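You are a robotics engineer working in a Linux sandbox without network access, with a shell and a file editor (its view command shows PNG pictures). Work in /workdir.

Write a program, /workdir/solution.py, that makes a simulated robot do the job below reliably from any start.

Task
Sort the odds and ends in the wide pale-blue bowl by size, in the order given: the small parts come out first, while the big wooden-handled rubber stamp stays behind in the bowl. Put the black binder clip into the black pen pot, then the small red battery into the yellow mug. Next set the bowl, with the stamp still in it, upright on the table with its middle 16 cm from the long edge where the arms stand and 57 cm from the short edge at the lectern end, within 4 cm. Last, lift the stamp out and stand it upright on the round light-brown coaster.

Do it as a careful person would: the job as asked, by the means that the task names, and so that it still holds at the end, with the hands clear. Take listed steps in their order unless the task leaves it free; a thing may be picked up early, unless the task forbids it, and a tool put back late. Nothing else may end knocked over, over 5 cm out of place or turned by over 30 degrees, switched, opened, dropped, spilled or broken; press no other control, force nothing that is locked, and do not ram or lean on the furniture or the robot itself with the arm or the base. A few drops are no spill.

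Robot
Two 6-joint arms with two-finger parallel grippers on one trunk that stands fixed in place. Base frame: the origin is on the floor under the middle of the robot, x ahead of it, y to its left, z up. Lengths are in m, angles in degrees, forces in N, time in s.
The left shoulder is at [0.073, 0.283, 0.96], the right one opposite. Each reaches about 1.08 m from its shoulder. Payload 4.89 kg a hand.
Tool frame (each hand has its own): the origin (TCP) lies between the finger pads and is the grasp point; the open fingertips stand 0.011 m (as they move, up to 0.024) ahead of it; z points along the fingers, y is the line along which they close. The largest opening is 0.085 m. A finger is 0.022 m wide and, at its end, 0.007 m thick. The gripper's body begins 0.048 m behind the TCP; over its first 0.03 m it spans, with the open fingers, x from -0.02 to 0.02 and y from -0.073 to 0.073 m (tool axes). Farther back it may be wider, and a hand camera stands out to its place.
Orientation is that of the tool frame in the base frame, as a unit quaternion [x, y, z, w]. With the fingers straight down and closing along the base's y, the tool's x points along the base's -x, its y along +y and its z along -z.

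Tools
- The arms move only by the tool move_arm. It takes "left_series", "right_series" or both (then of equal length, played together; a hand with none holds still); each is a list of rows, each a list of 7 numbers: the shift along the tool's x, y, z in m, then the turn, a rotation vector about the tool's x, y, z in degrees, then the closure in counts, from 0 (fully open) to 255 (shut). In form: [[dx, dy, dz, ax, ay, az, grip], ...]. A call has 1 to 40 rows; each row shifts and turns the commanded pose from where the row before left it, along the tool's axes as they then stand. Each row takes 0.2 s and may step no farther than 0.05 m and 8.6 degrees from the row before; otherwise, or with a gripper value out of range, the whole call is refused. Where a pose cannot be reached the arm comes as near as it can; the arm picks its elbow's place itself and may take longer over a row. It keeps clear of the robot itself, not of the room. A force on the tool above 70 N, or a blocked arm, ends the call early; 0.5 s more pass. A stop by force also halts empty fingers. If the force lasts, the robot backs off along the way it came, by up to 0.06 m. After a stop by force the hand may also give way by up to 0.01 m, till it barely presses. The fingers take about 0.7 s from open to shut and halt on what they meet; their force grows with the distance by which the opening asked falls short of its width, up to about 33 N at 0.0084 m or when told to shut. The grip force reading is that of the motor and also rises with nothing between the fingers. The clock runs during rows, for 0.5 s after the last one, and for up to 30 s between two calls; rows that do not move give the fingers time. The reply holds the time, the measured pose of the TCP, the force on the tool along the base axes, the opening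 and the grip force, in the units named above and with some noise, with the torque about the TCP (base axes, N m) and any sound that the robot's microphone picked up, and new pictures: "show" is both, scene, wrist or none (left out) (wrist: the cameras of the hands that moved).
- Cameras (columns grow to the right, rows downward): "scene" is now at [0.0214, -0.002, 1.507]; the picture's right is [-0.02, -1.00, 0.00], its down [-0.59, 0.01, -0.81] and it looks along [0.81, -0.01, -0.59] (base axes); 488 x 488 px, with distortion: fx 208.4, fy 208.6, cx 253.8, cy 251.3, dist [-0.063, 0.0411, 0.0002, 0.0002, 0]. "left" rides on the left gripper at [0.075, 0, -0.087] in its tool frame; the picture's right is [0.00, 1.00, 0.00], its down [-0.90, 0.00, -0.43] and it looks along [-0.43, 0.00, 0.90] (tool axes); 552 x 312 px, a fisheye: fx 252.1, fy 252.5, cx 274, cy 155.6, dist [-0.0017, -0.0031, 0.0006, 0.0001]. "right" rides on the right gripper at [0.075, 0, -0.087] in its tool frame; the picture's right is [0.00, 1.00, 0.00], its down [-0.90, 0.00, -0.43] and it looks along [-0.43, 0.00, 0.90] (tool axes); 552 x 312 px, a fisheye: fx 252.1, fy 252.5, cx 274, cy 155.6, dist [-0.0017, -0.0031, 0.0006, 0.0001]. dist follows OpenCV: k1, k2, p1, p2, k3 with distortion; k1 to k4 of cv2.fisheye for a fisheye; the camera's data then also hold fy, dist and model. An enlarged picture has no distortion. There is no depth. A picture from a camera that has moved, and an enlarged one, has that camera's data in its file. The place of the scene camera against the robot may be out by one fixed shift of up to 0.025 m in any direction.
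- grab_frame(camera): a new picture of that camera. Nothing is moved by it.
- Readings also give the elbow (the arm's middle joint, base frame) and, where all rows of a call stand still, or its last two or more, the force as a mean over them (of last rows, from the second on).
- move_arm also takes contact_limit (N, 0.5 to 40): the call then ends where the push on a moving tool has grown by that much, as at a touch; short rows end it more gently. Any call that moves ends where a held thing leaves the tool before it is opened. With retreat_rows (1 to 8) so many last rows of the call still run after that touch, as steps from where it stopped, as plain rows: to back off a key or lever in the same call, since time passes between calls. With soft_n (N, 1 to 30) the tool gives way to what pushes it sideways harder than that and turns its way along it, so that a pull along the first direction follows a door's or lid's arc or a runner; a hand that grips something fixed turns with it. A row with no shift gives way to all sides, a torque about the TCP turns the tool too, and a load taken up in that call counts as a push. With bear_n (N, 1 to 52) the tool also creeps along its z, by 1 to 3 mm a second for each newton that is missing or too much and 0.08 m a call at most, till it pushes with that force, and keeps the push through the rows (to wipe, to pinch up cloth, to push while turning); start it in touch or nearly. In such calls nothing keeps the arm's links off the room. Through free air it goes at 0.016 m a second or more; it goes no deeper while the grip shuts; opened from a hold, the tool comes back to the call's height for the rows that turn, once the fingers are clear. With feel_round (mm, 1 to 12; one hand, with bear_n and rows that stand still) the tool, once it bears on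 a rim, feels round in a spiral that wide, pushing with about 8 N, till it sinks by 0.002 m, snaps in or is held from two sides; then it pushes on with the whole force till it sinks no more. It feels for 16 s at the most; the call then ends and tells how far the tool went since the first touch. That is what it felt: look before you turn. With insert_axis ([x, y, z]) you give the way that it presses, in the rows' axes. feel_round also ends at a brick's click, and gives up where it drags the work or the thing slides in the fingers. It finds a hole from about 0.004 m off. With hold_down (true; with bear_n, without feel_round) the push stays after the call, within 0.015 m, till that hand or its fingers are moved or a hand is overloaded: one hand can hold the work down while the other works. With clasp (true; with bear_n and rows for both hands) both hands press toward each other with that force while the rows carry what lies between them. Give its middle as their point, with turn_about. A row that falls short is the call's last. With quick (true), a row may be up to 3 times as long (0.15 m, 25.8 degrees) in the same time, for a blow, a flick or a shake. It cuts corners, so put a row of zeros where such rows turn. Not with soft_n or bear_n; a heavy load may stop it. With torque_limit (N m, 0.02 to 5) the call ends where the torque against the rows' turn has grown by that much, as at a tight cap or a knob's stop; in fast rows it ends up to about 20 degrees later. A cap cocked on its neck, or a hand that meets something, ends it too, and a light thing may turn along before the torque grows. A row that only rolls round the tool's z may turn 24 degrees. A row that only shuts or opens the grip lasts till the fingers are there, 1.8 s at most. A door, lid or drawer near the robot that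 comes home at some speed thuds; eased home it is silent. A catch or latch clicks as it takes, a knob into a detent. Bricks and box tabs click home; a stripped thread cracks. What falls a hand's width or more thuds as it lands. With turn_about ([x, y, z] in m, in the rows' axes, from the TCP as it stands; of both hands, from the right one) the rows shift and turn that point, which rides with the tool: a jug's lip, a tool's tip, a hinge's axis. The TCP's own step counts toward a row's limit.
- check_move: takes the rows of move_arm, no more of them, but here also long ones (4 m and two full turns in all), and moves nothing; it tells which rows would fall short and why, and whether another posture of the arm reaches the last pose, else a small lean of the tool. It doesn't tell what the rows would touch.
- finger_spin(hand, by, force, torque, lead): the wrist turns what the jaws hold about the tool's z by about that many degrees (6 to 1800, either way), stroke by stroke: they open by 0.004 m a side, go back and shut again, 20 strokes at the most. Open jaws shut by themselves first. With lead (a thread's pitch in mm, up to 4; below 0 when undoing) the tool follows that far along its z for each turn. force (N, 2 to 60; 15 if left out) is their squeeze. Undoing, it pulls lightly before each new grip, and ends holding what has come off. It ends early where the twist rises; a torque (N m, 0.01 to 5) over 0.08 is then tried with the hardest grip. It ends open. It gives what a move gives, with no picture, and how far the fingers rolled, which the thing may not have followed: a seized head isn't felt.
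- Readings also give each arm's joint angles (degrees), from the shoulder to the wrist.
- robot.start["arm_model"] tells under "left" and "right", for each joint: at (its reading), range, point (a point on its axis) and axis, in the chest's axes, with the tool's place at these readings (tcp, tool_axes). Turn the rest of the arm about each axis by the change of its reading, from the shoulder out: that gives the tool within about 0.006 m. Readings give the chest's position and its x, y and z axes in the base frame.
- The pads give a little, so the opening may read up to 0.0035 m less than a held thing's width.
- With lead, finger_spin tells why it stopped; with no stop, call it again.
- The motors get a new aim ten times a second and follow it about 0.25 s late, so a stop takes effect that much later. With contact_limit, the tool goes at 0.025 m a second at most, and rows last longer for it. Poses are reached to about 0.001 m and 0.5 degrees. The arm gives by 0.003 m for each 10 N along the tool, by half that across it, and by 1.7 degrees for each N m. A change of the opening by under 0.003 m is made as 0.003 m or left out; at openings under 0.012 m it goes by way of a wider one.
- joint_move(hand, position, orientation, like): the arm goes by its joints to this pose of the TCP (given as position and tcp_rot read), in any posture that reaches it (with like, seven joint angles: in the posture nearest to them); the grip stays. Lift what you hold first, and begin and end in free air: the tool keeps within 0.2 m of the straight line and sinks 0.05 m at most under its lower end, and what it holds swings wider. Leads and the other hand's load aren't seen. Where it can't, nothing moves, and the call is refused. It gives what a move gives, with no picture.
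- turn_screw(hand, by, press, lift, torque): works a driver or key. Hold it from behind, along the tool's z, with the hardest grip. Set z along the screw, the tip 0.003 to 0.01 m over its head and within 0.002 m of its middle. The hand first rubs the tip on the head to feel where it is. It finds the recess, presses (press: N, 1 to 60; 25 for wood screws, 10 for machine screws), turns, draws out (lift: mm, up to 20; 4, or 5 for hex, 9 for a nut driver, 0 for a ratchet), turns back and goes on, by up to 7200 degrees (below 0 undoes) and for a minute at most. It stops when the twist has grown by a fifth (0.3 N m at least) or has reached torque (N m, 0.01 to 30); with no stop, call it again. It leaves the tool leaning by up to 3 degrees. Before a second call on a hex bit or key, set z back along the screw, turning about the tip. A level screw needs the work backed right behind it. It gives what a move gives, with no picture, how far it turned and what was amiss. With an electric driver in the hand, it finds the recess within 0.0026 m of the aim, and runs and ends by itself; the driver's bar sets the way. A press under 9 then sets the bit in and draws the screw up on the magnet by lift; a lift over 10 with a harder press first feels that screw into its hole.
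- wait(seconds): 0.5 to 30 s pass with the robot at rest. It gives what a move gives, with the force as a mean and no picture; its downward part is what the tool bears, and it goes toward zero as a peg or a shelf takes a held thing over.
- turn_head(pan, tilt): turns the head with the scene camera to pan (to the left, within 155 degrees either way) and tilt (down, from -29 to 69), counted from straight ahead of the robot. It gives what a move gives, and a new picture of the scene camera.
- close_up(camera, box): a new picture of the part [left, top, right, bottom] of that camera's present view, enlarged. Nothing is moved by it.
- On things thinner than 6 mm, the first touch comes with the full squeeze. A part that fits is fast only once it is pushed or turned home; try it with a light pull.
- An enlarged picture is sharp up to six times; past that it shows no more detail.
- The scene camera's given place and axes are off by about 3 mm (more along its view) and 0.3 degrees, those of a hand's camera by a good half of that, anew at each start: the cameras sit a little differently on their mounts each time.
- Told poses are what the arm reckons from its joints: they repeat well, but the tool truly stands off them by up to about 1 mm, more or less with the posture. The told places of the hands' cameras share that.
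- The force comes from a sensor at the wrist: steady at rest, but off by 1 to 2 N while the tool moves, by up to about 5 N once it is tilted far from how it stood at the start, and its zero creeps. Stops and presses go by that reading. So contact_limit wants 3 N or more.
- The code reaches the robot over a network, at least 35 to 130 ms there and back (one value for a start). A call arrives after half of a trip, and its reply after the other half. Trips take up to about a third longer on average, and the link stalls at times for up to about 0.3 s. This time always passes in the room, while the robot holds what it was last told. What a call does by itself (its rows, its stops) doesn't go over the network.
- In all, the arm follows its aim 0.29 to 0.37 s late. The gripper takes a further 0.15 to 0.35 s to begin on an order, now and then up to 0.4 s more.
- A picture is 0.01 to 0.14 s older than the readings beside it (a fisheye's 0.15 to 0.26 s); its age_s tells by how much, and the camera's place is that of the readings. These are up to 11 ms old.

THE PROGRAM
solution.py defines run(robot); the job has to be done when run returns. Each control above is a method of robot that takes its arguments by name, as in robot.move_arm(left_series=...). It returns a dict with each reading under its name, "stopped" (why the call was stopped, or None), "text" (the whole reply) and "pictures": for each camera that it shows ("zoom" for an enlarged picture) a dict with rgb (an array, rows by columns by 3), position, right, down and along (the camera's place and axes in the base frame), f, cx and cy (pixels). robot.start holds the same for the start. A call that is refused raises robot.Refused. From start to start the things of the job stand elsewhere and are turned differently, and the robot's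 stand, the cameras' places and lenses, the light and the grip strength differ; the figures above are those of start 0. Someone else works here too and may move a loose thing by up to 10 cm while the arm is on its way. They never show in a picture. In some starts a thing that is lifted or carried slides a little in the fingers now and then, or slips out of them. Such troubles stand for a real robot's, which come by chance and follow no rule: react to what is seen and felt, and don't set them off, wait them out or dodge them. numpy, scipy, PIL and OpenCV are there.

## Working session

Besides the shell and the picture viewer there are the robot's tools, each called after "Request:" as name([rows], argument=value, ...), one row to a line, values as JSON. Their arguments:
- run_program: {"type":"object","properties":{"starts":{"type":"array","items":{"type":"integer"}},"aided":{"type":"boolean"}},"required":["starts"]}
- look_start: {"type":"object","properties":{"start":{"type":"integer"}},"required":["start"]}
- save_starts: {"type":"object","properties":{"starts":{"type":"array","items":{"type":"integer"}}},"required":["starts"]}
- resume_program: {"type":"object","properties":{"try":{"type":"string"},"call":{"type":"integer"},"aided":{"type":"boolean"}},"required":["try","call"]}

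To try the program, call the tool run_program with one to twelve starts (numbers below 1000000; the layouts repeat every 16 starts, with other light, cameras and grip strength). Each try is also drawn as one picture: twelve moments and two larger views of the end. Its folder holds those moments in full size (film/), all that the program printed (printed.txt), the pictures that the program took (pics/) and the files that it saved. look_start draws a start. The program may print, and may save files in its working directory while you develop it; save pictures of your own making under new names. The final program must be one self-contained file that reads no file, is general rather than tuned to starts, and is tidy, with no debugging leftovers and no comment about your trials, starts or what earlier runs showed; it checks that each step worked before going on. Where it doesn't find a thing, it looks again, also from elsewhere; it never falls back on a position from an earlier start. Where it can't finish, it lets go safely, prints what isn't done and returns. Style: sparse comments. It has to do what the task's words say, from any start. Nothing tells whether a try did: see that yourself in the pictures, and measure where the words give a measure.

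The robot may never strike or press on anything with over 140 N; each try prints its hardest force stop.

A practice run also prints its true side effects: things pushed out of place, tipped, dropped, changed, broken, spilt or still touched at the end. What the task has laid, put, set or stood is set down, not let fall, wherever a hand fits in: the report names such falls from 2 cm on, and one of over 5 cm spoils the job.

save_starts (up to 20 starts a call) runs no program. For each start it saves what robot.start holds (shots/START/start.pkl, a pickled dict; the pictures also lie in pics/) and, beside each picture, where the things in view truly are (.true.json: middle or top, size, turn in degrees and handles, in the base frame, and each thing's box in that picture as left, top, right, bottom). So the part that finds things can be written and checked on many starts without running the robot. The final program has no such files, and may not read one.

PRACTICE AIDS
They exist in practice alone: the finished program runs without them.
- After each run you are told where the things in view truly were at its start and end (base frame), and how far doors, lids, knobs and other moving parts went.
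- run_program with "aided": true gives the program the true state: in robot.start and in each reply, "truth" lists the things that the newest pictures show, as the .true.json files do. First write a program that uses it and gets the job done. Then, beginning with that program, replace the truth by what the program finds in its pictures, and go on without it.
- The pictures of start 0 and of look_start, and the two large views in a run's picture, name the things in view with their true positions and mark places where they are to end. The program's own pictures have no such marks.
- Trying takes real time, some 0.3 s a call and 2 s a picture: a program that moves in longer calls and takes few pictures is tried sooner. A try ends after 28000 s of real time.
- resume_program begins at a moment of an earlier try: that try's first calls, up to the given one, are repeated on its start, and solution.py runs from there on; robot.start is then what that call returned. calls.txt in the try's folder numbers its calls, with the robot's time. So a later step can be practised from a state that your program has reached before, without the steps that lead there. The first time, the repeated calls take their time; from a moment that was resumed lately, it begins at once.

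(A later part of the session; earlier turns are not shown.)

```bash
cd /workdir; cat src/a_head.py src/b_geom.py src/c_vision.py
```

```text
"""Sort the odds and ends in the bowl: clip to the pen pot, battery to the mug,
bowl to its place on the table, stamp upright on the coaster."""
import copy
import itertools
from collections import namedtuple
from functools import cached_property

import cv2
import numpy as np
from scipy.spatial.transform import Rotation

MM = 0.001
TABLE_Z, TABLE_DEPTH = 0.75, 0.72
FROM_LONG_EDGE, FROM_SHORT_EDGE = 0.16, 0.57
X, Y, Z = np.eye(3)
DOWN = np.diag([-1.0, 1.0, -1.0])
SIDE = {"left": 1, "right": -1}
SHUT, WIDE_OPEN = 255, 0.0853
PARKING = np.array([0.42, 0.5, 1.1])
UPRIGHT = np.eye(3)
TARGET = {"clip": "pot", "battery": "mug", "bowl": "table", "stamp": "coaster"}

Pose = namedtuple("Pose", "p R")
Round = namedtuple("Round", "radius height inner foot floor")
ROUND = {
    "bowl": Round(0.0855, 0.064, 0.081, 0.068, 0.004),
    "pot": Round(0.041, 0.098, 0.037, 0.041, 0.004),
    "mug": Round(0.039, 0.095, 0.0345, 0.039, 0.007),
    "coaster": Round(0.050, 0.006, 0.0, 0.050, 0.006),
    "tall glass": Round(0.055, 0.160, 0.025, 0.055, 0.0),  # the glasses with a margin, as they are only to be avoided
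    "glass": Round(0.055, 0.130, 0.025, 0.055, 0.0),
}
# Rounded boxes (middle, half size of the core, radius) in mm, in each thing's own frame.
SOLID = {
    "clip": [((0, 0, 0), (14, 10, 6.5), 2), ((0, 25, 0), (5, 14, 1), 2)],
    "battery": [((0, 0, 0), (0, 19, 0), 7.2)],
    "stamp": [((0, 0, 8.5), (28, 12, 5.5), 3), ((0, 0, 30), (0, 0, 12), 8),
              ((0, 0, 47), (0, 0, 0), 11.5), ((0, 0, 61), (0, 0, 2), 15)],
}
HANDLE = (57, 0, 52), (11, 3, 24), 8  # the mug's
KNOB = np.array([0, 0, 0.062])
# The stamp's block: closing axis, width, and where (x, y, z in mm) the pads may take it.
BLOCK_FACES = [(0, 0.062, [0], [-4, 4], [9, 15]), (1, 0.030, [-19, 0, 19], [0], [9, 15]), (2, 0.017, [-22, 22], [-3, 3], [8.5])]
# ---------------------------------------------------------------- geometry

def norm(v):
    return np.linalg.norm(v, axis=-1)


def unit(v):
    return v / np.maximum(norm(v), 1e-9)[..., None]


def dot(a, b):
    return (a * b).sum(-1)


def turn(axis, degrees):
    return Rotation.from_rotvec(np.radians(degrees)[..., None] * axis).as_matrix()


def heading(degrees):
    a = np.radians(degrees)
    return np.stack([np.cos(a), np.sin(a), 0 * a], -1)


def angle(a, b):
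    return np.degrees(np.arccos(np.clip(dot(unit(a), unit(b)), -1, 1)))


def grid(*values):
    return [g.ravel().astype(float) for g in np.meshgrid(*values, indexing="ij")]


def frame(z, y):
    z = unit(z)
    y = unit(y - z * dot(y, z)[..., None])
    return np.stack([np.cross(y, z), y, z], -1)


def swing(a, b):
    return turn(unit(np.cross(a, b)), angle(a, b))


def leaning(lean, toward):
    """Direction of the fingers when the hand leans back toward that heading."""
    a = np.radians(lean)[..., None]
    return -np.sin(a) * heading(toward) - np.cos(a) * Z


def apply(pose, points):
    return pose.p[..., None, :] + points @ np.swapaxes(pose.R, -1, -2)


def compose(a, b):
    return Pose(a.p + (a.R @ b.p[..., None])[..., 0], a.R @ b.R)


def inverse(a):
    back = np.swapaxes(a.R, -1, -2)
    return Pose(-(back @ a.p[..., None])[..., 0], back)


def shifted(pose, by):
    return Pose(pose.p + by, pose.R)


def pick_out(poses, i):
    return Pose(poses.p[i], poses.R[i])


def on_table(xy, height=0.0):
    return np.array([xy[0], xy[1], TABLE_Z + height])


def balls_of(boxes):
    balls = []
    for middle, half, radius in boxes:
        axes = [np.linspace(-h, h, 1 + int(np.ceil(2 * h / max(6, radius)))) for h in half]
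        balls += [[*np.add(middle, c), radius] for c in itertools.product(*axes)]
    return np.array(balls) * MM


def ring(radius, z, n):
    return radius * heading(np.arange(n) * 360 / n) + z * Z


def thing_balls(name):
    if name in SOLID:
        return balls_of(SOLID[name])
    shape = ROUND[name]
    rings = [ring(shape.foot + (shape.radius - shape.foot) * k - 0.003, 0.003 + k * (shape.height - 0.006), 32)
             for k in (0, 0.5, 1)]
    return np.column_stack([np.vstack(rings), np.full(96, 0.003)])


def link_angle(gap):
    return np.arccos((gap / 2 / MM - 5.6) / 57.5)


def tip_depth(gap):
    return (57.5 * np.sin(link_angle(gap)) - 33) * MM


def hand_balls(gap):
    """The gripper with its linkage and camera as balls (x, y, z, radius) in the tool frame."""
    g, tip, a = gap / 2 / MM, tip_depth(gap) / MM, link_angle(gap) - np.radians(57.3)
    knuckle = np.array([30.6 + 31.8 * np.cos(a), -83.5 + 31.8 * np.sin(a)])
    joint, heel = np.array([g + 7.6, tip - 44.5]), np.array([g + 25.6, tip - 51])
    boxes = [((0, g + 3.5, tip - 18.7), (7.5, 0, 15.2), 3.5), ((0, g + 10, tip - 25), (4, 0, 15), 3.5)]
    for start, end, n, half in ((heel, knuckle, 8, 7), (joint, heel, 3, 7), (joint, (13.2, -77.5), 8, 12)):
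        boxes += [((0, *c), (half if k else 7, 0, 0), 6.1) for k, c in enumerate(np.linspace(start, end, n))]
    finger = balls_of(boxes)
    body = balls_of([((0, 0, -64), (0, 14, 0), 16), ((0, 0, -85), (0, 40, 0), 16), ((0, 0, -165), (0, 0, 28), 40),
                     ((-44, 0, -104), (0, 7, 9), 13), ((82, 0, -102), (0, 4, 0), 24), ((55, 0, -117), (8, 0, 0), 14)])
    return np.vstack([finger, finger * [1, -1, 1, 1], body])


def placed(pose, balls):
    return np.column_stack([apply(pose, balls[:, :3]), balls[:, 3]])


def with_load(gap, name, held):
    return np.vstack([hand_balls(gap), placed(held, thing_balls(name))])


def lowest(pose, balls):
    return (apply(pose, balls[:, :3])[..., 2] - balls[:, 3]).min(-1)


def box_distance(points, middle, half, radius):
    return (norm(np.maximum(np.abs(points / MM - middle) - half, 0)) - radius) * MM


def distance_to(name, pose, points):
    local = (points - pose.p) @ pose.R
    if name in SOLID:
        return np.min([box_distance(local, *box) for box in SOLID[name]], 0)
    shape = ROUND[name]
    r, z = norm(local[..., :2]), local[..., 2]
    if name == "coaster":
        return np.hypot(np.maximum(r - shape.radius, 0), np.maximum(z - shape.height, 0))
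    half = (shape.radius - shape.inner) / 2
    out, up = shape.radius - shape.foot, shape.height - half
    r = r - (shape.foot - half)
    k = np.clip((r * out + z * up) / (out * out + up * up), 0, 1)
    wall = np.hypot(r - k * out, z - k * up) - half
    return np.minimum(wall, box_distance(local, *HANDLE)) if name == "mug" else wall


def clearance(poses, balls, things):
    points = apply(poses, balls[:, :3])
    gaps = np.full(points.shape[:-1], 0.1)
    radii = np.broadcast_to(balls[:, 3], gaps.shape)
    for name, pose in things.items():
        near = norm(points - pose.p) < 0.17
        gaps[near] = np.minimum(gaps[near], distance_to(name, pose, points[near]) - radii[near])
    return gaps.min(-1)


Posture = namedtuple("Posture", "slack roll wrist")


def posture(hand, poses):
    """Reach to spare (m; below zero out of reach), the last joint's angle and points on the wrist's housings."""
    side = SIDE[hand]
    base = np.array([0.06, 0.42 * side, 0.96])
    x, z = poses.R[..., 0], poses.R[..., 2]
    centre = poses.p - 0.242 * z
    d = centre - base
    azimuth = np.degrees(np.arctan2(d[..., 1], d[..., 0]) + side * np.arcsin(0.134 / np.maximum(norm(d[..., :2]), 0.2)))
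    across = heading(azimuth + 90)
    link = unit(np.cross(z, across))
    inner = centre - 0.1 * link
    outer = inner + side * 0.134 * across
    stretch = norm(outer - base)
    roll = np.degrees(np.arctan2(dot(np.cross(-link, x), z), dot(-link, x)))
    slack = np.min([0.812 - stretch, stretch - 0.25, (168 - np.abs(roll)) * MM,
                    (62 - np.abs(angle(z, across) - 90)) * MM], 0)
    wrist = np.stack([centre, inner, (inner + outer) / 2, outer, inner - 0.02 * link, poses.p - 0.19 * z], -2)
    return Posture(slack, roll, wrist)


def wrist_height(hand, poses):
    return posture(hand, poses).wrist[..., 2].min(-1) - 0.055 - TABLE_Z


def wrist_clearance(hand, poses, things):
    points = posture(hand, poses).wrist
    gaps = [distance_to(name, pose, points).min(-1) - 0.055 for name, pose in things.items()]
    return np.min(gaps + [wrist_height(hand, poses)], 0)


def between(hand, a, b, steps):
    """Poses on the way from a to b; the hand rolls the way that its last joint allows."""
    k = np.asarray(steps, float)[:, None]
    p, z = a.p + k * (b.p - a.p), unit(a.R[:, 2] + k * (b.R[:, 2] - a.R[:, 2]))
    R = swing(a.R[:, 2], z) @ a.R
    carried = swing(a.R[:, 2], b.R[:, 2]) @ a.R
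    twist = np.degrees(np.arctan2(carried[:, 1] @ b.R[:, 0], carried[:, 0] @ b.R[:, 0]))
    twist += 360 * np.round((posture(hand, b).roll - posture(hand, a).roll - twist) / 360)
    return Pose(p, R @ turn(Z, k[:, 0] * twist))


def route(hand, corners, step=0.01, degrees=4.0):
    parts = []
    for a, b in zip(corners, corners[1:]):
        probe = between(hand, a, b, np.linspace(0, 1, 25)).R
        swept = np.degrees(Rotation.from_matrix(np.swapaxes(probe[:-1], 1, 2) @ probe[1:]).magnitude().max()) * 24
        n = int(np.ceil(max(norm(b.p - a.p) / step, swept / degrees, 1)))
        parts.append(between(hand, a, b, np.arange(1, n + 1) / n))
    return Pose(np.vstack([w.p for w in parts]), np.vstack([w.R for w in parts]))
# ---------------------------------------------------------------- pictures

def ramp(x, zero, one):
    return np.clip((x - zero) / (one - zero), 0, 1)


def speckle(rgb):
    """Fine texture, as of cork; the medians leave out edges."""
    blue = cv2.GaussianBlur(rgb[..., 2], (0, 0), 1.0).astype(np.uint8)
    plain = cv2.medianBlur(blue, 9)
    return cv2.blur(cv2.medianBlur(cv2.absdiff(blue, plain), 9).astype(np.float32), (5, 5)) / (plain + np.float32(20))


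def colour_maps(rgb):
    r, g, b = np.moveaxis(cv2.GaussianBlur(rgb, (0, 0), 1.2) + 4, -1, 0)
    light, redness, warmth = (r + g + b) / 3, np.log(r / g), np.log(g / b)
    tan = ramp(g - b, 12, 26)
    cork = tan * ramp(warmth, 0.95, 0.65) * ramp(redness, 0.55, 0.35)
    dark = ramp(light, 175, 110) * ramp(redness, 0.3, 0.13)
    return {"floor": tan, "top": 1 - tan, "cork": cork, "wood": cork * ramp(speckle(rgb), 0.026, 0.013),
            "red": ramp(redness, 0.35, 0.65) * ramp(r, 45, 75),
            "yellow": ramp(warmth, 0.45, 0.8) * ramp(redness, 0.5, 0.3) * ramp(g, 35, 60),
            "blue": ramp(light, 60, 110) * ramp(r - b, 26, 2),
            "pale": ramp(light, 85, 135) * ramp(r - b, 50, 26),
            "dark": dark, "black": dark * (0.6 + 0.4 * ramp(light, 105, 70))}


def edge_map(rgb):
    """Thin edges as vectors at twice their angle, so that clutter cancels when it is blurred."""
    image = np.log(cv2.GaussianBlur(rgb, (0, 0), 1.2) + 25)
    dx, dy = cv2.Sobel(image, -1, 1, 0, scale=1 / 8), cv2.Sobel(image, -1, 0, 1, scale=1 / 8)
    cos, sin = (dx * dx - dy * dy).mean(-1), (2 * dx * dy).mean(-1)
    power = np.hypot(cos, sin) + 1e-12
    normal = np.arctan2(sin, cos) / 2
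    nx, ny = np.cos(normal), np.sin(normal)
    v, u = np.indices(power.shape, np.float32)
    crest = np.all([power >= cv2.remap(power, u + k * nx, v + k * ny, cv2.INTER_LINEAR) for k in (-1, 1)], 0)
    weight = crest * np.tanh(np.maximum(np.sqrt(power) - 0.003, 0) / 0.025) / np.maximum(np.abs(nx), np.abs(ny))
    return np.dstack([cos, sin]) * (-weight / power)[..., None]


class Picture:
    """An enlarged, and so undistorted, picture."""

    def __init__(self, data):
        self.position, self.f = np.array(data["position"], float), data["f"]
        self.lens = np.array([[self.f, 0, data["cx"]], [0, self.f, data["cy"]], [0, 0, 1]]) @ np.array(
            [data["right"], data["down"], data["along"]])
        self.hand = self.tool = None
        self.rgb = data["rgb"].astype(np.float32)
        self.colours, self.edges, self.blurred = colour_maps(self.rgb), edge_map(self.rgb), {}
        self.free = np.ones(self.rgb.shape[:2], np.float32)

    def project(self, points):
        h = ((points - self.position) @ self.lens.T).astype(np.float32)
        return h[..., :2] / np.maximum(h[..., 2:], 0.01)

    def shows(self, points):
        pixels = self.project(points)
        return ((pixels > 0) & (pixels < self.free.shape[::-1])).all(-1)

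    def limited(self, free):
        other = copy.copy(self)
        other.free, other.blurred = self.free * free, {}
        return other

    def masked(self, points, keep=False):
        """A copy in which what lies within the outline of these points is left out, or is all that is kept."""
        inside = np.zeros_like(self.free)
        cv2.fillConvexPoly(inside, cv2.convexHull(np.clip(self.project(points), -9999, 9999).astype(np.int32)), 1)
        return self.limited(inside if keep else 1 - inside)

    def behind(self, balls, margin=0.0):
        """A copy in which what these balls hide is left out."""
        free = np.ones_like(self.free)
        for ball in balls:
            u, v, depth = self.lens @ (ball[:3] - self.position)
            if depth > 0.02:
                radius = self.f * (ball[3] + margin) * norm(ball[:3] - self.position) / depth ** 2
                cv2.circle(free, (int(u / depth), int(v / depth)), int(radius), 0, -1)
        return self.limited(free)

    def sample(self, kind, sigma, u, v):
        """Values of the blurred edges or of a colour at these pixels, and how free the view is there."""
        sigma = 2 ** (round(2 * np.log2(np.clip(sigma, 1, 32))) / 2)
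        if (kind, sigma) not in self.blurred:
            if kind == "edges":
                field = cv2.GaussianBlur(self.edges * self.free[..., None], (0, 0), sigma) * np.float32(sigma * 2.5)
                field /= np.maximum(norm(field), 1)[..., None]
            else:
                field = cv2.GaussianBlur(self.colours[kind], (0, 0), sigma) * self.free
            self.blurred[kind, sigma] = np.dstack([field, self.free])
        return np.moveaxis(cv2.remap(self.blurred[kind, sigma], u, v, cv2.INTER_LINEAR), -1, 0)


# ---------------------------------------------------------------- what the things look like

Lines = namedtuple("Lines", "at along left right kind")
Patch = namedtuple("Patch", "colour at normal")
Looks = namedtuple("Looks", "lines patches")
SMOOTH, RIDGE, GROOVE, WIRE = range(4)


def strokes(starts, ends, left, right, kinds, step):
    counts = np.round(norm(ends - starts) / step + 0.3).astype(int)
    i = np.repeat(np.arange(len(counts)), counts)
    k = (np.arange(len(i)) - (np.cumsum(counts) - counts)[i] + 0.5) / counts[i]
    return Lines(starts[i] + k[:, None] * (ends - starts)[i], unit(ends - starts)[i], left[i], right[i], kinds[i])


def loft(section, profile, colours, step, axes=np.eye(3)):
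    """A solid of scaled copies of the section, at the (scale, height) steps of the profile; all in mm."""
    section = np.array(section, float)
    rings = np.array([np.column_stack([section * scale, np.full(len(section), z)]) for scale, z in profile]) @ axes * MM
    ahead = np.roll(rings, -1, 1)
    normal = unit(np.cross(unit(ahead[1:] - rings[:-1]), unit(rings[1:] - ahead[:-1])))
    middle = (rings[1:] + rings[:-1] + ahead[1:] + ahead[:-1]) / 4
    joins = [(rings[1:-1], ahead[1:-1], normal[:-1], normal[1:], middle[1:] - middle[:-1]),
             (rings[:-1], rings[1:], np.roll(normal, 1, 1), normal, middle - np.roll(middle, 1, 1))]
    starts, ends, left, right, across = (np.vstack([a.reshape(-1, 3) for a in both]) for both in zip(*joins))
    bend = angle(left, right)
    kinds = np.where(bend < 35, SMOOTH, np.where(dot(left, across) < 0, RIDGE, GROOVE))
    keep = (bend > 1) & ((kinds != SMOOTH) | (dot(left, across) < 0))
    patches = []
    for band, colour in enumerate(colours):
        if colour:
            low, high = (rings[band] + ahead[band]) / 2, (rings[band + 1] + ahead[band + 1]) / 2
            spots = strokes(low, high, normal[band], normal[band], np.zeros(len(low)), 2 * step * MM)
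            patches.append(Patch(colour, spots.at, spots.left))
    return Looks(strokes(starts[keep], ends[keep], left[keep], right[keep], kinds[keep], step * MM), patches)


def wire(points, step):
    p = np.array(points) * MM
    return Looks(strokes(p[:-1], p[1:], 0 * p, 0 * p, np.full(len(p), WIRE), step * MM), [])


def joined(*parts):
    patches = [patch for part in parts for patch in part.patches]
    merged = [Patch(colour, *(np.vstack(a) for a in zip(*(p[1:] for p in patches if p.colour == colour))))
              for colour in sorted({p.colour for p in patches})]
    return Looks(Lines(*(np.concatenate(a) for a in zip(*(part.lines for part in parts)))), merged)


def circle(n):
    return ring(1, 0, n)[:, :2]


LOOP = [(-6, 16, -4), (-6, 36, -3), (-3, 40.6, -3), (3, 40.6, -3), (6, 36, -3), (6, 16, -4)]
EDGES = np.array([(0, -0.7, 0), (0, 0, 0), (0.5, 0, 0)])  # of the table, from its near corner at the lectern end


def table_corner():
    edges = wire(EDGES / MM, 8).lines
    inward, up = np.cross(edges.along, Z), np.tile(Z, (len(edges.at), 1))
    return Looks(edges, [Patch("top", edges.at + 0.012 * inward, up), Patch("floor", edges.at - 0.025 * inward, up)])


LOOKS = {
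    "table": table_corner(),
    "bowl": joined(loft(circle(48), [(0, 0), (69, 0), (86, 63.5), (76.5, 33.75), (67, 4), (0, 4)],
                        [None, "blue", "blue"], 11)),
    "pot": joined(loft(circle(32), [(38.4, 94), (38.4, 90), (40.7, 90), (40.7, 98), (38.4, 98), (38.4, 94)],
                       [None, None, "dark"], 8),
                  loft(circle(32), [(0, 0), (41, 0), (41, 10.5), (38.7, 10.5), (38.7, 4), (0, 4)],
                       [None, "dark", None, None, "dark"], 8)),
    "mug": joined(loft(circle(32), [(0, 0), (39, 0), (39.2, 95), (35.3, 95), (35.2, 75), (34.5, 6), (0, 6)],
                       [None, "yellow", None, "pale"], 8)),
    "coaster": joined(loft(circle(32), [(0, 0), (50, 0), (50, 6), (0, 6)], [None, None, "cork"], 10)),
    "glass": joined(loft(circle(32), [(0, 0), (29, 0), (31.5, 120), (0, 120)], [], 6)),
    "tall glass": joined(loft(circle(32), [(0, 0), (29, 0), (31.5, 150), (0, 150)], [], 6)),
    "stamp": joined(loft([(30.6, -14.6), (30.6, 14.6), (-30.6, 14.6), (-30.6, -14.6)],
                         [(0, 0), (0.93, 0), (1, 3.3), (1, 16.7), (0, 16.7)], ["red", "red", "wood", "wood"], 3),
                    loft(circle(16), [(8.9, 17), (7, 34), (15.5, 57), (14.7, 69), (5.5, 77), (0, 77)], ["wood"] * 5, 4)),
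    "battery": joined(loft(circle(16), [(0, -24.5), (6.9, -24.5), (6.9, 13), (6.9, 23.3), (0, 23.3)],
                           [None, "red"], 2, np.array([Z, X, Y]))),
    "clip": joined(loft([(-12.2, -8.3), (3.8, -8.3), (9.6, -3.5), (5.3, 4.5), (-9, 8.3)],
                        [(0, -15.8), (1, -15.8), (1, 15.8), (0, 15.8)],
                        ["black"] * 3, 2, np.array([Y, Z, X])), wire(LOOP, 2)),
}
```

```bash
cd /workdir; cat src/c_match.py src/e_arms.py src/e_eyes.py
```

```text
# ---------------------------------------------------------------- matching

Fit = namedtuple("Fit", "pose outline colour")
SLIDES, RESTS, FLOATS, FREE = np.array([[1, 1, 0, 0, 0, 0], [1, 1, 0, 0, 0, 1], [1, 1, 1, 0, 0, 0], [1] * 6])


def match(looks, pictures, poses, blur, stride=1):
    """How well outline and colours, each from 0 to 1, agree with the pictures at each of these poses."""
    lines = Lines(*(a[::stride] for a in looks.lines))
    sums = np.zeros((1 + len(looks.patches), 3, len(poses.p)))
    for picture in pictures:
        eye = ((picture.position - poses.p)[:, None] @ poses.R)[:, 0]
        lens = (picture.lens @ poses.R).astype(np.float32)
        origin = ((poses.p - picture.position) @ picture.lens.T).astype(np.float32)
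        sigma = blur * picture.f / np.median(norm(eye))

        def facing(at, normal):
            return eye @ normal.T > dot(at, normal)

        def imaged(vectors):
            return (lens.reshape(-1, 3) @ vectors.T.astype(np.float32)).reshape(len(lens), 3, -1).swapaxes(0, 1)

        def pixels(at):
            u, v, depth = imaged(at) + origin.T[..., None]
            depth = np.maximum(depth, 0.01)
            return u / depth, v / depth

        left, right = facing(lines.at, lines.left), facing(lines.at, lines.right)
        shown = np.choose(lines.kind, [left != right, left | right, left & right, True])
        some = shown.any(0)
        u, v = pixels(lines.at[some])
        du, dv, dz = imaged(lines.along[some])
        du, dv = du - u * dz, dv - v * dz
        length = np.hypot(du, dv) + 1e-3
        cos, sin, free = picture.sample("edges", sigma, u, v)
        weight = shown[:, some] * length / picture.f
        agree = (cos * (du * du - dv * dv) + sin * 2 * du * dv) / length ** 2
        sums[0] += (weight * agree * free).sum(1), (weight * free).sum(1), weight.sum(1)
        for total, patch in zip(sums[1:], looks.patches):
            at, normal = patch.at[::stride], patch.normal[::stride]
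            weight = np.maximum(eye @ normal.T - dot(at, normal), 0) / norm(eye)[:, None]
            value, free = picture.sample(patch.colour, sigma / 2, *pixels(at))
            total += (weight * value).sum(1), (weight * free).sum(1), weight.sum(1)
    outline = sums[0, 0] / np.maximum(sums[0, 1], 0.5 * sums[0, 2] + 1e-6)
    value, free, whole = sums[1:].sum(0)
    return Fit(poses, outline, value / np.maximum(free, 0.5 * whole + 1e-6))


def merit(fit):
    return fit.outline + fit.colour


def refine(looks, pictures, poses, step, freedom, finest=0.0004):
    """Climbs from each of the poses, in steps that shrink with the blur; returns the best fit."""
    random, at = np.random.default_rng(0), looks.lines.at
    pivot = (at.min(0) + at.max(0)) / 2
    size, tries = norm(at - pivot).mean(), 10 * freedom.sum()
    while True:
        for reach in (0.7, 0.5, 0.35, 0.25)[:2 + freedom.sum() // 3]:
            n = len(poses.p)
            moves = random.normal(size=(n, tries, 6)) * freedom * step * reach * random.uniform(0.2, 1.3, (n, tries, 1))
            moves[:, 0] = 0
            R = Rotation.from_rotvec(moves[..., 3:].reshape(-1, 3) / size).as_matrix().reshape(n, tries, 3, 3) @ poses.R[:, None]
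            p = (poses.p + poses.R @ pivot)[:, None] + moves[..., :3] - R @ pivot
            tried = Pose(p.reshape(-1, 3), R.reshape(-1, 3, 3))
            fits = match(looks, pictures, tried, 0.7 * step)
            score = merit(fits)
            best = score.reshape(n, tries).argmax(1) + np.arange(n) * tries
            poses = pick_out(tried, best)
        best = best[np.argsort(-score[best])]
        if step <= finest:
            return Fit(pick_out(tried, best[0]), fits.outline[best[0]], fits.colour[best[0]])
        poses, step = pick_out(tried, best[:max(2, 2 * n // 3)]), max(step / 2, finest)


def search(looks, pictures, poses, step, freedom, keep=8, finest=0.0004):
    """Refines the likeliest of many poses that lie about a step apart."""
    stride = 1 + 2 * (len(looks.lines.at) // 200)
    score = np.concatenate([merit(match(looks, pictures, pick_out(poses, slice(i, i + 2000)), 0.7 * step, stride))
                            for i in range(0, len(poses.p), 2000)])
    likely = pick_out(poses, np.argsort(-score)[:60 * keep])
    chosen, left = [], np.ones(len(likely.p), bool)
    while left.any() and len(chosen) < keep:
        i = left.argmax()
        chosen.append(i)
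        left &= (norm(likely.p - likely.p[i]) > 2.5 * step) | (np.abs(likely.R - likely.R[i]).max((1, 2)) > 0.45)
    return refine(looks, pictures, pick_out(likely, chosen), step, freedom, finest)


def spread(places, turns):
    return Pose(np.repeat(places, len(turns), 0), np.tile(turns, (len(places), 1, 1)))


def disc(middle, radius, step):
    x, y = grid(*[np.arange(-radius, radius + step / 2, step)] * 2)
    return middle + np.column_stack([x, y, 0 * x])[np.hypot(x, y) <= radius]


def single(pose):
    return Pose(pose.p[None], pose.R[None])


def resting(name):
    """The ways in which a small thing lies still on a level floor."""
    tips = {"clip": [turn(X, 101.0)], "battery": [], "stamp": [turn(X, 90.0), turn(Y, 105.0)]}[name]
    return np.array([turn(Z, yaw) @ tip for tip in [UPRIGHT, *tips] for yaw in np.arange(0, 360, 15.0)])


def any_way(name):
    axis, spins = {"clip": (Y, range(0, 180, 30)), "battery": (Y, [0]), "stamp": (Z, range(0, 180, 30))}[name]
    rise, yaw, spin = grid(range(-20, 81, 20) if name != "battery" else range(-80, 81, 20), range(0, 360, 20), spins)
    return swing(axis + 1e-3, leaning(rise + 90, yaw)) @ turn(axis, spin)


def lying(name, places, turns, lift=0.0):
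    """Poses with the thing's middle over the places and its lowest point on them."""
    balls = thing_balls(name)
    middle = turns @ balls[:, :3].mean(0) * [1, 1, 0]
    offsets = (lift - lowest(Pose(0 * middle, turns), balls))[:, None] * Z - middle
    poses = spread(places, turns)
    return shifted(poses, np.tile(offsets, (len(places), 1)))


def middle_of(name, pose):
    return apply(pose, thing_balls(name)[:, :3]).mean(0)


LEAST = {"table": (0.35, 0.65), "bowl": (0.28, 0.55), "pot": (0.38, 0.5), "mug": (0.25, 0.55), "coaster": (0.3, 0.7),
         "tall glass": (0.45, 0), "glass": (0.45, 0), "clip": (0.38, 0.42), "battery": (0.3, 0.3), "stamp": (0.2, 0.65)}


def credible(name, fit, share=1.0):
    return fit is not None and fit.outline >= share * LEAST[name][0] and fit.colour >= share * LEAST[name][1]


def fit_round(name, picture, middle, radius, allowed):
    places = disc(on_table(middle), radius, 0.008)
    places = places[picture.shows(places + ROUND[name].height / 2 * Z) & allowed(places)]
    return search(LOOKS[name], [picture], spread(places, UPRIGHT[None]), 0.008, SLIDES, 12) if len(places) else None


def handle_turn(picture, at):
    """The mug's turn, by the narrow yellow strip of its handle as seen from above."""
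    yaws = np.arange(0, 360, 3.0)
    spots = picture.project(at + 0.078 * Z + heading(yaws)[:, None] * np.array([[0.05], [0.056], [0.062]]))
    yellow = picture.sample("yellow", 4, spots[..., 0], spots[..., 1])[0].mean(1)
    strip = sum(np.roll(yellow, k) for k in range(-3, 4))
    return turn(Z, yaws[np.argmax(strip - np.maximum(np.roll(strip, 7), np.roll(strip, -7)))])


def fit_table(pictures, middle):
    poses = spread(disc(middle, 0.3, 0.015), turn(Z, np.arange(-12, 12.1, 2.0)))
    return search(LOOKS["table"], pictures, poses, 0.015, RESTS, finest=0.001)


def floor_spots(things, middle, radius, step):
    spots = disc(middle, radius, step)
    return np.column_stack([spots[:, :2], floor_under(things, spots)])


def spots_like(name, picture, things, middle, radius, allowed):
    """Up to three places in the open that are worth a closer look."""
    for vessel in things.keys() & {"bowl", "pot", "mug"}:
        picture = picture.masked(apply(things[vessel], LOOKS[vessel].lines.at))
    places = floor_spots(things, middle, radius, 0.007)
    places = places[picture.shows(places) & allowed(places)]
    for _ in range(3):
        if len(places):
            fit = search(LOOKS[name], [picture], lying(name, places, resting(name)), 0.005, RESTS, 24)
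            spot = on_table(middle_of(name, fit.pose))
            places = places[apart(places, spot) > 0.05]
            if credible(name, fit, 0.75):
                yield spot


def fit_small(name, pictures, things, middle, radius):
    """The thing lying level on whatever is there, unless a leaning pose fits clearly better."""
    looks = LOOKS[name]
    level = search(looks, pictures, lying(name, floor_spots(things, middle, radius, 0.005), resting(name)), 0.004, RESTS, 12)
    near = floor_spots(things, middle_of(name, level.pose), 0.024, 0.008)
    leaning_fit = search(looks, pictures, lying(name, np.vstack([near, near + 0.01 * Z]), any_way(name)), 0.006, FREE, 12)
    sunk = lowest(leaning_fit.pose, thing_balls(name)) < TABLE_Z - 0.004
    better = merit(leaning_fit) > merit(level) + 0.1 and leaning_fit.outline > level.outline
    return leaning_fit if better and not sunk else level
# ---------------------------------------------------------------- the arms

Load = namedtuple("Load", "name held gap")


class Setback(Exception):
    """A step went amiss and can be tried again."""


class Lost(Setback):
    """The held thing has left the fingers; its name and its last pose are given."""


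class Arms:
    def __init__(self, robot):
        self.robot, self.state = robot, robot.start
        self.grip = {hand: 0 for hand in SIDE}
        self.load = {hand: None for hand in SIDE}

    def pose(self, hand):
        return Pose(np.array(self.state[hand + "_position"], float),
                    Rotation.from_quat(self.state[hand + "_tcp_rot"]).as_matrix())

    def gap(self, hand):
        return self.state[hand + "_finger_gap"]

    def balls(self, hand):
        load = self.load[hand]
        return with_load(self.gap(hand), load.name, load.held) if load else hand_balls(self.gap(hand))

    def send(self, hand, rows, **options):
        self.state = self.robot.move_arm(**{hand + "_series": rows}, **options)
        load, stopped = self.load[hand], self.state["stopped"]
        if load and (self.gap(hand) < 0.3 * load.gap or "left the tool" in (stopped or "")):
            self.load[hand] = None
            raise Lost(load.name, compose(self.pose(hand), load.held))
        return stopped

    def follow(self, hand, corners, step=0.04, degrees=8.0, **options):
        """Moves through the corners with soft ends; tells why it was stopped, if it was."""
        here = self.pose(hand)
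        way = route(hand, [here, *corners], step / 8, degrees / 8)
        marks, n = [0], len(way.p)
        while marks[-1] < n:
            left = n - marks[-1]
            marks.append(marks[-1] + min(left, 8, 3 * len(marks), max(2, left // 2)))
        rows = []
        for i in marks[1:]:
            to = pick_out(way, i - 1)
            move = compose(inverse(here), to)
            rows.append([*move.p.tolist(), *Rotation.from_matrix(move.R).as_rotvec(degrees=True).tolist(), self.grip[hand]])
            here = to
        if not options:
            rows.append([0.0] * 6 + [self.grip[hand]])
        for i in range(0, len(rows), 40):
            stopped = self.send(hand, rows[i:i + 40], **options)
            if stopped:
                return stopped
        return None

    def feel(self, hand, goal, limit=4.0):
        """Moves slowly to the goal; true if it touched something on the way."""
        return bool(self.follow(hand, [goal], 0.016, contact_limit=limit))

    def travel(self, hand, goal, things, heights=(HEADROOM, 0.2), step=0.04):
        for _ in range(3):
            here = self.pose(hand)
            off = norm(goal.p - here.p), Rotation.from_matrix(here.R.T @ goal.R).magnitude()
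            if off[0] < 0.002 and off[1] < 0.015:
                return True
            near = off[0] < 0.07 and off[1] < 0.6
            corners = plan_route(hand, here, goal, self.balls(hand), things, (0.0, *heights) if near else heights)
            self.follow(hand, corners[1:], step)
        return norm(goal.p - self.pose(hand).p) < 0.004

    def open(self, hand, gap):
        self.load[hand] = None
        self.grip[hand] = int(np.clip(round(SHUT * (1 - gap / WIDE_OPEN)), 0, SHUT))
        self.send(hand, [[0.0] * 6 + [self.grip[hand]]])

    def shut(self, hand, width):
        """Closes in small steps, so as not to flick the thing, and then with full force."""
        steps = range(self.grip[hand] + 11, int(SHUT * (1 - (width - 0.004) / WIDE_OPEN)), 11)
        counts = [c for c in steps if c < SHUT - 10]
        self.grip[hand] = SHUT
        self.send(hand, [[0.0] * 6 + [c] for c in counts + [SHUT] * 4])
# ---------------------------------------------------------------- the eyes

def camera_pose(view):
    return Pose(np.array(view["position"], float), np.column_stack([view["right"], view["down"], view["along"]]))


class Eyes:
    def __init__(self, robot, arms):
        self.robot, self.arms = robot, arms
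        self.views = dict(robot.start["pictures"])
        self.mount = {hand: compose(inverse(arms.pose(hand)), camera_pose(self.views[hand])) for hand in SIDE}
        self.error = {hand: None for hand in SIDE}

    def zoom(self, camera, where, target, radius):
        view = self.views[camera]
        size = np.array(view["rgb"].shape[1::-1])
        ray = (target - where.p) @ where.R
        spot = unit(ray[:2]) * np.radians(angle(ray, Z)) if camera in SIDE else ray[:2] / ray[2]
        middle = np.clip(view["f"] * spot + [view["cx"], view["cy"]], 20, size - 20)
        half = np.clip(view["f"] * radius / norm(ray), 46, 190)
        box = np.clip([middle - half, middle + half], 0, size)
        return self.robot.close_up(camera=camera, box=box.astype(int).ravel().tolist())["pictures"]["zoom"]

    def from_head(self, targets, radius):
        self.views["scene"] = self.robot.turn_head(pan=0, tilt=42)["pictures"]["scene"]
        return [Picture(self.zoom("scene", camera_pose(self.views["scene"]), target, radius)) for target in targets]

    def from_hand(self, hand, target, radius):
        pose = self.arms.pose(hand)
        picture = Picture(self.zoom(hand, compose(pose, self.mount[hand]), target, radius))
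        picture = picture.behind(placed(pose, self.arms.balls(hand)), 0.002)
        picture.hand, picture.tool = hand, pose.R
        if self.error[hand] is not None:
            picture.position += pose.R @ self.error[hand]
        return picture

    def calibrate(self, hand, pictures, bowl):
        """Finds how far the camera sits off its told place, from views of the bowl with the hand turned round."""
        fits = [refine(LOOKS["bowl"], [picture], single(bowl), 0.008, FLOATS) for picture in pictures]
        system = np.vstack([np.hstack([-picture.tool, UPRIGHT[:, :2]]) for picture in pictures] + [0.2 * np.eye(3, 5)])
        seen = np.concatenate([fit.pose.p - bowl.p for fit in fits] + [np.zeros(3)])
        solution = np.linalg.lstsq(system, seen, rcond=None)[0]
        if all(credible("bowl", fit) for fit in fits) and norm(solution[:3]) < 0.008 and norm(system @ solution - seen) < 0.004:
            self.error[hand] = solution[:3]
            for picture in pictures:
                picture.position += picture.tool @ solution[:3]
```

```bash
cd /workdir; cat src/d_plan.py
```

```text
# ---------------------------------------------------------------- planning

Pinch = namedtuple("Pinch", "width gap give tips z y cost")  # give: how far the fingertips may stay short
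Grasp = namedtuple("Grasp", "score hand pose hover gap width")
Aim = namedtuple("Aim", "target poses costs rise")  # without poses, the thing goes into a narrow vessel
Place = namedtuple("Place", "score pose hover")
Touch = namedtuple("Touch", "ways toward lift cost")  # lift: after the fingertips have met the thing or the floor
Nudge = namedtuple("Nudge", "score name press shift lift")
CAMERA_AT = np.array([0.075, 0, -0.087])
CAMERA_BODY = np.array([[0.082, 0, -0.102, 0.028]])
RELEASE, BEST_PLACE = 0.0045, 4
HEADROOM = 0.16  # where nothing is known, what is this high above the table passes over glasses and the like


def without(things, *names):
    return {name: pose for name, pose in things.items() if name not in names}


def apart(a, b):
    return norm((a - b)[..., :2])


def floor_under(things, p):
    floor = np.full(p.shape[:-1], TABLE_Z)
    for name in things.keys() & ROUND.keys():
        floor = np.where(apart(p, things[name].p) < ROUND[name].radius, TABLE_Z + ROUND[name].floor, floor)
    return floor


def nearer_hand(p):
    return "left" if p[1] > -0.02 else "right"


def reach_cost(hand, poses):
    """Infinite out of reach; otherwise grows near the limits and where the wrist or the camera hangs low."""
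    slack, camera = posture(hand, poses).slack, lowest(poses, CAMERA_BODY) - TABLE_Z
    cost = 40 * np.maximum(0.025 - slack, 0) + 25 * np.maximum(HEADROOM + 0.01 - wrist_height(hand, poses), 0)
    return np.where((slack > 0) & (camera > 0.015), cost + 50 * np.maximum(0.06 - camera, 0), np.inf)


def plan_view(hand, now, things, target, distance, balls, unlike=(), reverse=False):
    """A pose from which the hand's camera looks down on the target, from another side than along the unlike sights."""
    tilt, toward, spin, raised = grid([0, 10, 20, 30, 42, 55], range(0, 360, 30), range(0, 360, 20), [2, 12, 24])
    keep = (tilt > 0) | (toward == 0)
    tilt, toward, spin, raised = tilt[keep], toward[keep], spin[keep], raised[keep]
    sight = leaning(tilt, toward)
    R = swing(-Z, sight) @ turn(Z, spin) @ DOWN @ turn(Y, raised)
    rays = target - sight[:, None] * np.arange(0.006, 0.15, 0.008)[:, None]
    blocked = sum(distance_to(name, things[name], rays).min(1) < 0.004 for name in things.keys() & {"bowl", "pot", "mug"})
    best, least = None, np.inf
    for farther in (0, 0.04, 0.09, 0.16):
        poses = Pose(target - sight * (distance + farther) - R @ CAMERA_AT, R)
        cost = reach_cost(hand, poses) + tilt / 12 + 22 * farther + np.abs(raised - 12) / 40 + 4 * blocked
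        cost += np.abs(posture(hand, poses).roll - posture(hand, now).roll) / 250 + angle(R[..., 2], -Z) / 60
        for other in unlike:
            cost += np.maximum(30 - angle(sight, other), 0) / 3
        if reverse:
            cost += 3 * (1 + R[..., 0] @ now.R[:, 0])
        cost += 40 * np.maximum(TABLE_Z + HEADROOM - lowest(poses, balls[::5]), 0)
        order = np.argsort(cost)[:120]
        some = pick_out(poses, order)
        clear = (clearance(some, balls, things) > 0.02) & (lowest(some, balls) > TABLE_Z + 0.11)
        for i in order[clear & np.isfinite(cost[order])][:1]:
            if cost[i] < least:
                best, least = pick_out(poses, i), cost[i]
    return best


def rim_pinches(pose):
    shape, (around,) = ROUND["bowl"], grid(range(0, 360, 10))
    slope = np.degrees(np.arctan2(shape.radius - shape.foot, shape.height))
    z = leaning(np.full_like(around, slope), around)
    rim = heading(around) * (shape.radius + shape.inner) / 2 + shape.height * Z
    return [Pinch(0.005, 0.025, 0.0085, apply(pose, rim + 0.038 * z), z, heading(around), 0 * around)]


def face_pinches(width, gap, give, y, points, depth, pitches, rolls, costs):
    """Pinches across two faces with the normal y, the fingertips going that deep past each of the points."""
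    if abs(y[2]) > 0.75:
        return []
    pitch, roll, i = grid(pitches, rolls, range(len(points)))
    down, i = unit(-Z + y * y[2]), i.astype(int)
    z = turn(y, pitch) @ turn(np.cross(y, down), roll) @ down
    cost = np.abs(pitch) / 60 + np.abs(roll) * (0.015 + width) + costs[i]
    return [Pinch(width, gap, give, points[i] + depth * z, z, np.tile(y, (len(z), 1)), cost)]


def stamp_pinches(pose):
    """By the knob, or, where the stamp has fallen over, by its block too."""
    fallen = pose.R[2, 2] < 0.9
    lean, toward = grid([0, 15, *range(25, 150 if fallen else 70, 8)], range(0, 360, 15))
    z, y = leaning(lean, toward) @ pose.R.T, heading(toward + 90) @ pose.R.T
    found = [Pinch(0.030, 0.05, 0.019, apply(pose, KNOB + 0.024 * z @ pose.R), z, y, 2 * np.abs(y[:, 2]))]
    for axis, width, *spots in BLOCK_FACES if fallen else []:
        points = apply(pose, np.column_stack(grid(*spots)) * MM)
        found += face_pinches(width, width + 0.016, 0.004, pose.R[:, axis], points, 0.007,
                              range(-63, 64, 7), (-14, 0, 14), np.full(len(points), 0.5))
    return found


def small_pinches(name, pose):
    R = pose.R
    if name == "battery":
        level = unit(np.cross(R[:, 1], Z)) if abs(R[2, 1]) < 0.9 else None
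        across = [level] if level is not None else heading(np.arange(0, 180, 20.0))
        faces = [(0.0143, y, np.arange(-22, 23, 2.0) if level is not None else np.zeros(1)) for y in across]
    else:
        faces = [(0.032, R[:, 0], np.arange(-6, 9, 2.0)), (0.017, R[:, 2], np.arange(-8, 1, 2.0)),
                 (0.0145, R[:, 0], np.arange(25, 32, 3.0))]  # the last is across the wire loop
    return [pinch for width, y, offsets in faces
            for pinch in face_pinches(width, width + 0.011, 0.0085, y, pose.p + offsets[:, None] * MM * R[:, 1], 0.009,
                                      range(-48, 49, 4), range(-16, 17, 4), (offsets / 20) ** 2)]


def fingertip_ways(width, point, depth, closings):
    return [way for y in closings for way in face_pinches(width, 0.008, 0.006, y, point[None], depth,
                                                          range(-40, 41, 8), range(-40, 41, 5), np.zeros(1))]


def touches(name, pose, floor):
    """Ways to shift a thing: the stamp by its knob, the battery straddled so that it cannot roll, the clip by a side."""
    if name == "stamp":
        return [Touch(stamp_pinches(pose), None, 0.004, 0)]
    if name == "battery":
        across = unit(np.cross(pose.R[:, 1] + MM * X, Z))
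        astride = fingertip_ways(0.008, pose.p, -0.005, [across])
        return [Touch(astride, toward, -0.0012, cost) for toward, cost in ((across, 0), (-across, 0), (None, 5))]
    closings = heading(np.degrees(np.arctan2(pose.R[1, 0], pose.R[0, 0])) + np.array([0, 90]))
    found = [Touch(fingertip_ways(0.008, pose.p, -0.005, closings), None, -0.0012, 5)]
    balls = placed(pose, thing_balls(name))
    for normal in np.vstack([pose.R.T, -pose.R.T]):
        if abs(normal[2]) < 0.5:
            out = unit(normal * [1, 1, 0])
            far = ((balls[:, :3] - pose.p) @ out + balls[:, 3]).max() + 0.014
            spot = on_table(pose.p + far * out, floor - TABLE_Z + 0.002)
            found.append(Touch(fingertip_ways(0.0, spot, 0.0, closings), -out, 0.0015, 100 * (far - 0.025)))
    return found


def pinches(name, pose):
    if name == "bowl":
        return rim_pinches(pose)
    return stamp_pinches(pose) if name == "stamp" else small_pinches(name, pose)


def withdrawn(name, poses, balls):
    """Where the hand stands before it comes to a thing, and after it has left it."""
    z = poses.R[..., 2]
    out = unit(Z - z) if name == "stamp" else -z
    rise = np.maximum(TABLE_Z + 0.105 - lowest(poses, balls), 0.05) / np.maximum(out[..., 2], 0.3)
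    return shifted(poses, out * rise[..., None])


def plan_grasps(hand, name, things, ways, count, missed):
    """The best grasps, by their clearance on the way in and by the arm's reach, and unlike those that missed."""
    target, others, grasps = things[name], without(things, name), []
    floor = TABLE_Z if name == "bowl" else floor_under(others, target.p)
    for width, gap, give, tips, z, y, cost in ways:
        balls = hand_balls(gap)
        tips, cost = np.vstack([tips, tips]), np.tile(cost, 2)
        R = frame(np.vstack([z, z]), np.vstack([y, -y]))
        z = R[..., 2]
        poses = Pose(tips - z * tip_depth(width), R)
        sunk = floor + 0.002 + tip_depth(width) - tip_depth(gap) - lowest(poses, balls)
        back = np.maximum(sunk, 0) / np.maximum(-z[:, 2], 0.1)
        poses = shifted(poses, -z * back[:, None])
        hover = withdrawn(name, poses, balls)
        cost = cost + reach_cost(hand, poses) + reach_cost(hand, hover) + 150 * np.maximum(back - 0.004, 0)
        cost += np.abs(posture(hand, poses).roll) / 500
        for other in missed:
            cost += 2 * (norm(poses.p - other.p) < 0.006) * (angle(z, other.R[:, 2]) < 10)
        ok = np.flatnonzero(np.isfinite(cost) & (back < give) & (z[:, 2] < -0.3))
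        wanted = 0.012 if name in ("bowl", "stamp") else 0.007
        room = np.minimum(clearance(pick_out(poses, ok), balls, others), wanted)
        value = room / wanted * 7 - cost[ok]
        order = np.argsort(-value)[:max(150, 3 * count)]
        ok, room = ok[order], room[order]
        for k in (0.1, 0.25, 0.45, 0.7, 1):
            way = shifted(pick_out(poses, ok), k * (hover.p - poses.p)[ok])
            room = np.minimum(room, clearance(way, balls, others))
        if name in SOLID and gap > width:
            room = np.minimum(room, 10 * clearance(pick_out(poses, ok), balls, {name: target}) - 0.003)
        room = np.minimum(room, wrist_clearance(hand, pick_out(poses, ok), others) - 0.01)
        grasps += [Grasp(r / wanted * 7 - cost[i], hand, pick_out(poses, i), pick_out(hover, i), gap, width)
                   for i, r in zip(ok, room) if r > -0.002]
    return sorted(grasps, key=lambda g: -g.score)[:count]


def ease(hand, name, things):
    """How well a small thing can be taken where it lies, and how much room it has."""
    pose = things[name]
    grasps = plan_grasps(hand, name, things, pinches(name, pose), 1, [])
    room = clearance(pose, thing_balls(name), without(things, name))
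    return max([grasp.score for grasp in grasps] + [-5]) + 100 * min(room, 0.03)


def nudges(name, things, allowed, missed):
    """The best ways to shift a thing along clear paths."""
    pose, others = things[name], without(things, name)
    toward, length = grid(range(0, 360, 20), (0.015, 0.03, 0.05))
    shifts = heading(toward) * length[:, None]

    def room_along(start, balls, obstacles):
        return np.array([clearance(spread(start.p + k * shifts, start.R[None]), balls, obstacles) for k in (0, 0.3, 0.6, 1)])

    room = room_along(pose, thing_balls(name), without(others, "battery") if name == "clip" else others)
    shifts = shifts[(room.min(0) > min(room[0, 0], 0.002) - 0.002) & (room[-1] > 0.004) & allowed(pose.p + 2 * shifts)]
    options = [Nudge(-np.inf, name, None, shift, 0) for shift in shifts]
    for hand, touch in itertools.product(SIDE if options else [], touches(name, pose, floor_under(others, pose.p))):
        askew = 0 if touch.toward is None else np.maximum(angle(shifts, touch.toward) - 20, 0) / 4
        for press in plan_grasps(hand, name, things, touch.ways, 12, missed):
            free = room_along(press.pose, hand_balls(press.gap), others).min(0)
            value = press.score + 1000 * np.minimum(free - 0.004, 0) - 20 * norm(shifts) - touch.cost - askew
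            value -= reach_cost(hand, spread(press.pose.p + shifts, press.pose.R[None]))
            options = [Nudge(v, name, press, old.shift, touch.lift) if v > old.score and ok else old
                       for v, ok, old in zip(value, (free > -0.002) & (askew < 6), options)]
    return sorted((nudge for nudge in options if nudge.press), key=lambda nudge: -nudge.score)[:20]


def plan_nudge(taker, name, things, options):
    """Of these nudges, the one after which the hand gets at the small thing best."""
    now, best = ease(taker, name, things), None
    for nudge in options:
        gain = ease(taker, name, {**things, nudge.name: shifted(things[nudge.name], nudge.shift)}) - now
        if gain > 0.5 and (not best or nudge.score + gain > best.score):
            best = nudge._replace(score=nudge.score + gain)
    return best


def plan_insertion(hand, now, name, held, width, things, vessel):
    """The pose that takes the held thing deepest into a vessel too narrow for the whole hand."""
    shape, at = ROUND[vessel], things[vessel].p
    balls = with_load(width + RELEASE, name, held)
    load = thing_balls(name)
    lean, toward, yaw = grid([0, 8, 16, 24, 32, 42], range(0, 360, 30), range(0, 360, 20))
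    keep = (lean > 0) | (toward == 0)
    R = swing(-Z, leaning(lean[keep], toward[keep])) @ turn(Z, yaw[keep]) @ DOWN
    rough = Pose(at + shape.height * Z - 0.02 * R[..., 2], R)
    R = R[posture(hand, rough).slack > -0.02]
    if not len(R):
        return None
    points = balls[:, :3] @ np.swapaxes(R, 1, 2)
    low = points[:, -len(load):, :2]
    middle = (low.min(1) + low.max(1)) / 2
    tips = R[:, :2, 2] * 0.005
    best = None
    for share in (0, 0.35, 0.7, 1):
        centre = middle + share * (tips - middle)
        outward = norm(points[..., :2] - centre[:, None]) + balls[:, 3] - (shape.inner - 0.003)
        spare = -outward[:, -len(load):].max(1)
        bulge = np.sqrt(np.maximum((balls[:, 3] + 0.003) ** 2 - np.maximum(balls[:, 3] + 0.003 - outward, 0) ** 2, 0))
        height = np.where(outward > 0, shape.height + bulge - points[..., 2], 0).max(1)
        bottom = (points[..., 2] - balls[:, 3]).min(1)
        height = np.maximum(height, shape.floor + 0.003 - bottom)
        poses = Pose(at + np.column_stack([-centre, height]), R)
        hover = shifted(poses, np.maximum(shape.height + 0.025 - height - bottom, 0)[:, None] * Z)
        fall = compose(poses, held).p[:, 2] - at[2] - shape.floor
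        cost = 100 * fall + reach_cost(hand, poses) + reach_cost(hand, hover) + angle(R[..., 2], -Z) / 60
        cost += np.abs(posture(hand, poses).roll - posture(hand, now).roll) / 300 + 600 * np.maximum(0.002 - spare, 0)
        order = np.argsort(cost)[:40]
        some = pick_out(poses, order)
        others = without(things, vessel, name)
        clear = np.minimum(clearance(some, balls, others), wrist_clearance(hand, some, others)) > 0.008
        for i in order[clear & np.isfinite(cost[order]) & (spare[order] > -0.002)][:1]:
            if best is None or -cost[i] > best.score:
                best = Place(-cost[i], pick_out(poses, i), pick_out(hover, i))
    return best


def plan_setting(hand, name, held, gap, things, wanted, costs, rise):
    """The best of the wanted poses (with their costs) for setting the held thing down."""
    poses = compose(wanted, inverse(held))
    hover = shifted(poses, rise * Z)
    cost = costs + reach_cost(hand, poses) + reach_cost(hand, hover)
    order = np.argsort(cost)[:80]
    order = order[np.isfinite(cost[order])]
    if not len(order):
        return None
    others = without(things, name, *(["coaster"] if name == "stamp" else []), *(["stamp"] if name == "bowl" else []))
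    some, balls = pick_out(poses, order), with_load(gap, name, held)
    room = np.minimum(clearance(some, balls, others), clearance(pick_out(hover, order), balls, others))
    room = np.minimum(room, wrist_clearance(hand, some, others) - 0.01)
    above = lowest(some, hand_balls(gap)) > floor_under(without(things, name), wanted.p[order]) + 0.0015
    value = np.where(above & (room > 0.004), BEST_PLACE * np.minimum(room / 0.02, 1) - cost[order], -np.inf)
    i = order[np.argmax(value)]
    return Place(value.max(), pick_out(poses, i), pick_out(hover, i)) if np.isfinite(value.max()) else None


def plan_placing(name, grasp, held, things, aim):
    if aim.poses:
        return plan_setting(grasp.hand, name, held, grasp.gap, things, aim.poses, aim.costs, aim.rise)
    return plan_insertion(grasp.hand, grasp.hover, name, held, grasp.width, things, aim.target)


def within_reach(hand, pose):
    base = np.array([0.06, 0.42 * SIDE[hand], pose.p[2]])
    for _ in range(30):
        if posture(hand, pose).slack > 0.003:
            break
        pose = shifted(pose, 0.005 * unit(base - pose.p))
    return pose


def plan_route(hand, start, goal, balls, things, heights, margin=0.015):
    """Corners of a way up, across and down, at the first of these heights that is clear."""
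    best = None
    ends = min(clearance(start, balls, things), clearance(goal, balls, things))
    for height in heights:
        for swerve in (0, 0.06, -0.06, 0.12, -0.12):
            corners = [start, goal]
            if swerve:
                half = pick_out(between(hand, start, goal, [0.5]), 0)
                corners.insert(1, shifted(half, swerve * unit(np.cross(Z, goal.p - start.p))))
            raised = [shifted(c, max(TABLE_Z + height - lowest(c, balls), 0) * Z) for c in corners]
            sag = max(TABLE_Z + height - lowest(route(hand, raised, 0.05, 15), balls).min(), 0)
            corners = [start, *(within_reach(hand, shifted(c, sag * Z)) for c in raised), goal]
            way = route(hand, corners, 0.012, 6)
            room = min(clearance(way, balls, things).min(), wrist_clearance(hand, way, things).min(),
                       lowest(way, balls).min() - TABLE_Z + 0.01)
            if posture(hand, way).slack.min() < -0.004:
                room -= 0.1
            if room > min(margin, ends - 0.002):
                return corners
            if best is None or room > best[0]:
                best = room, corners
    return best[1]
```

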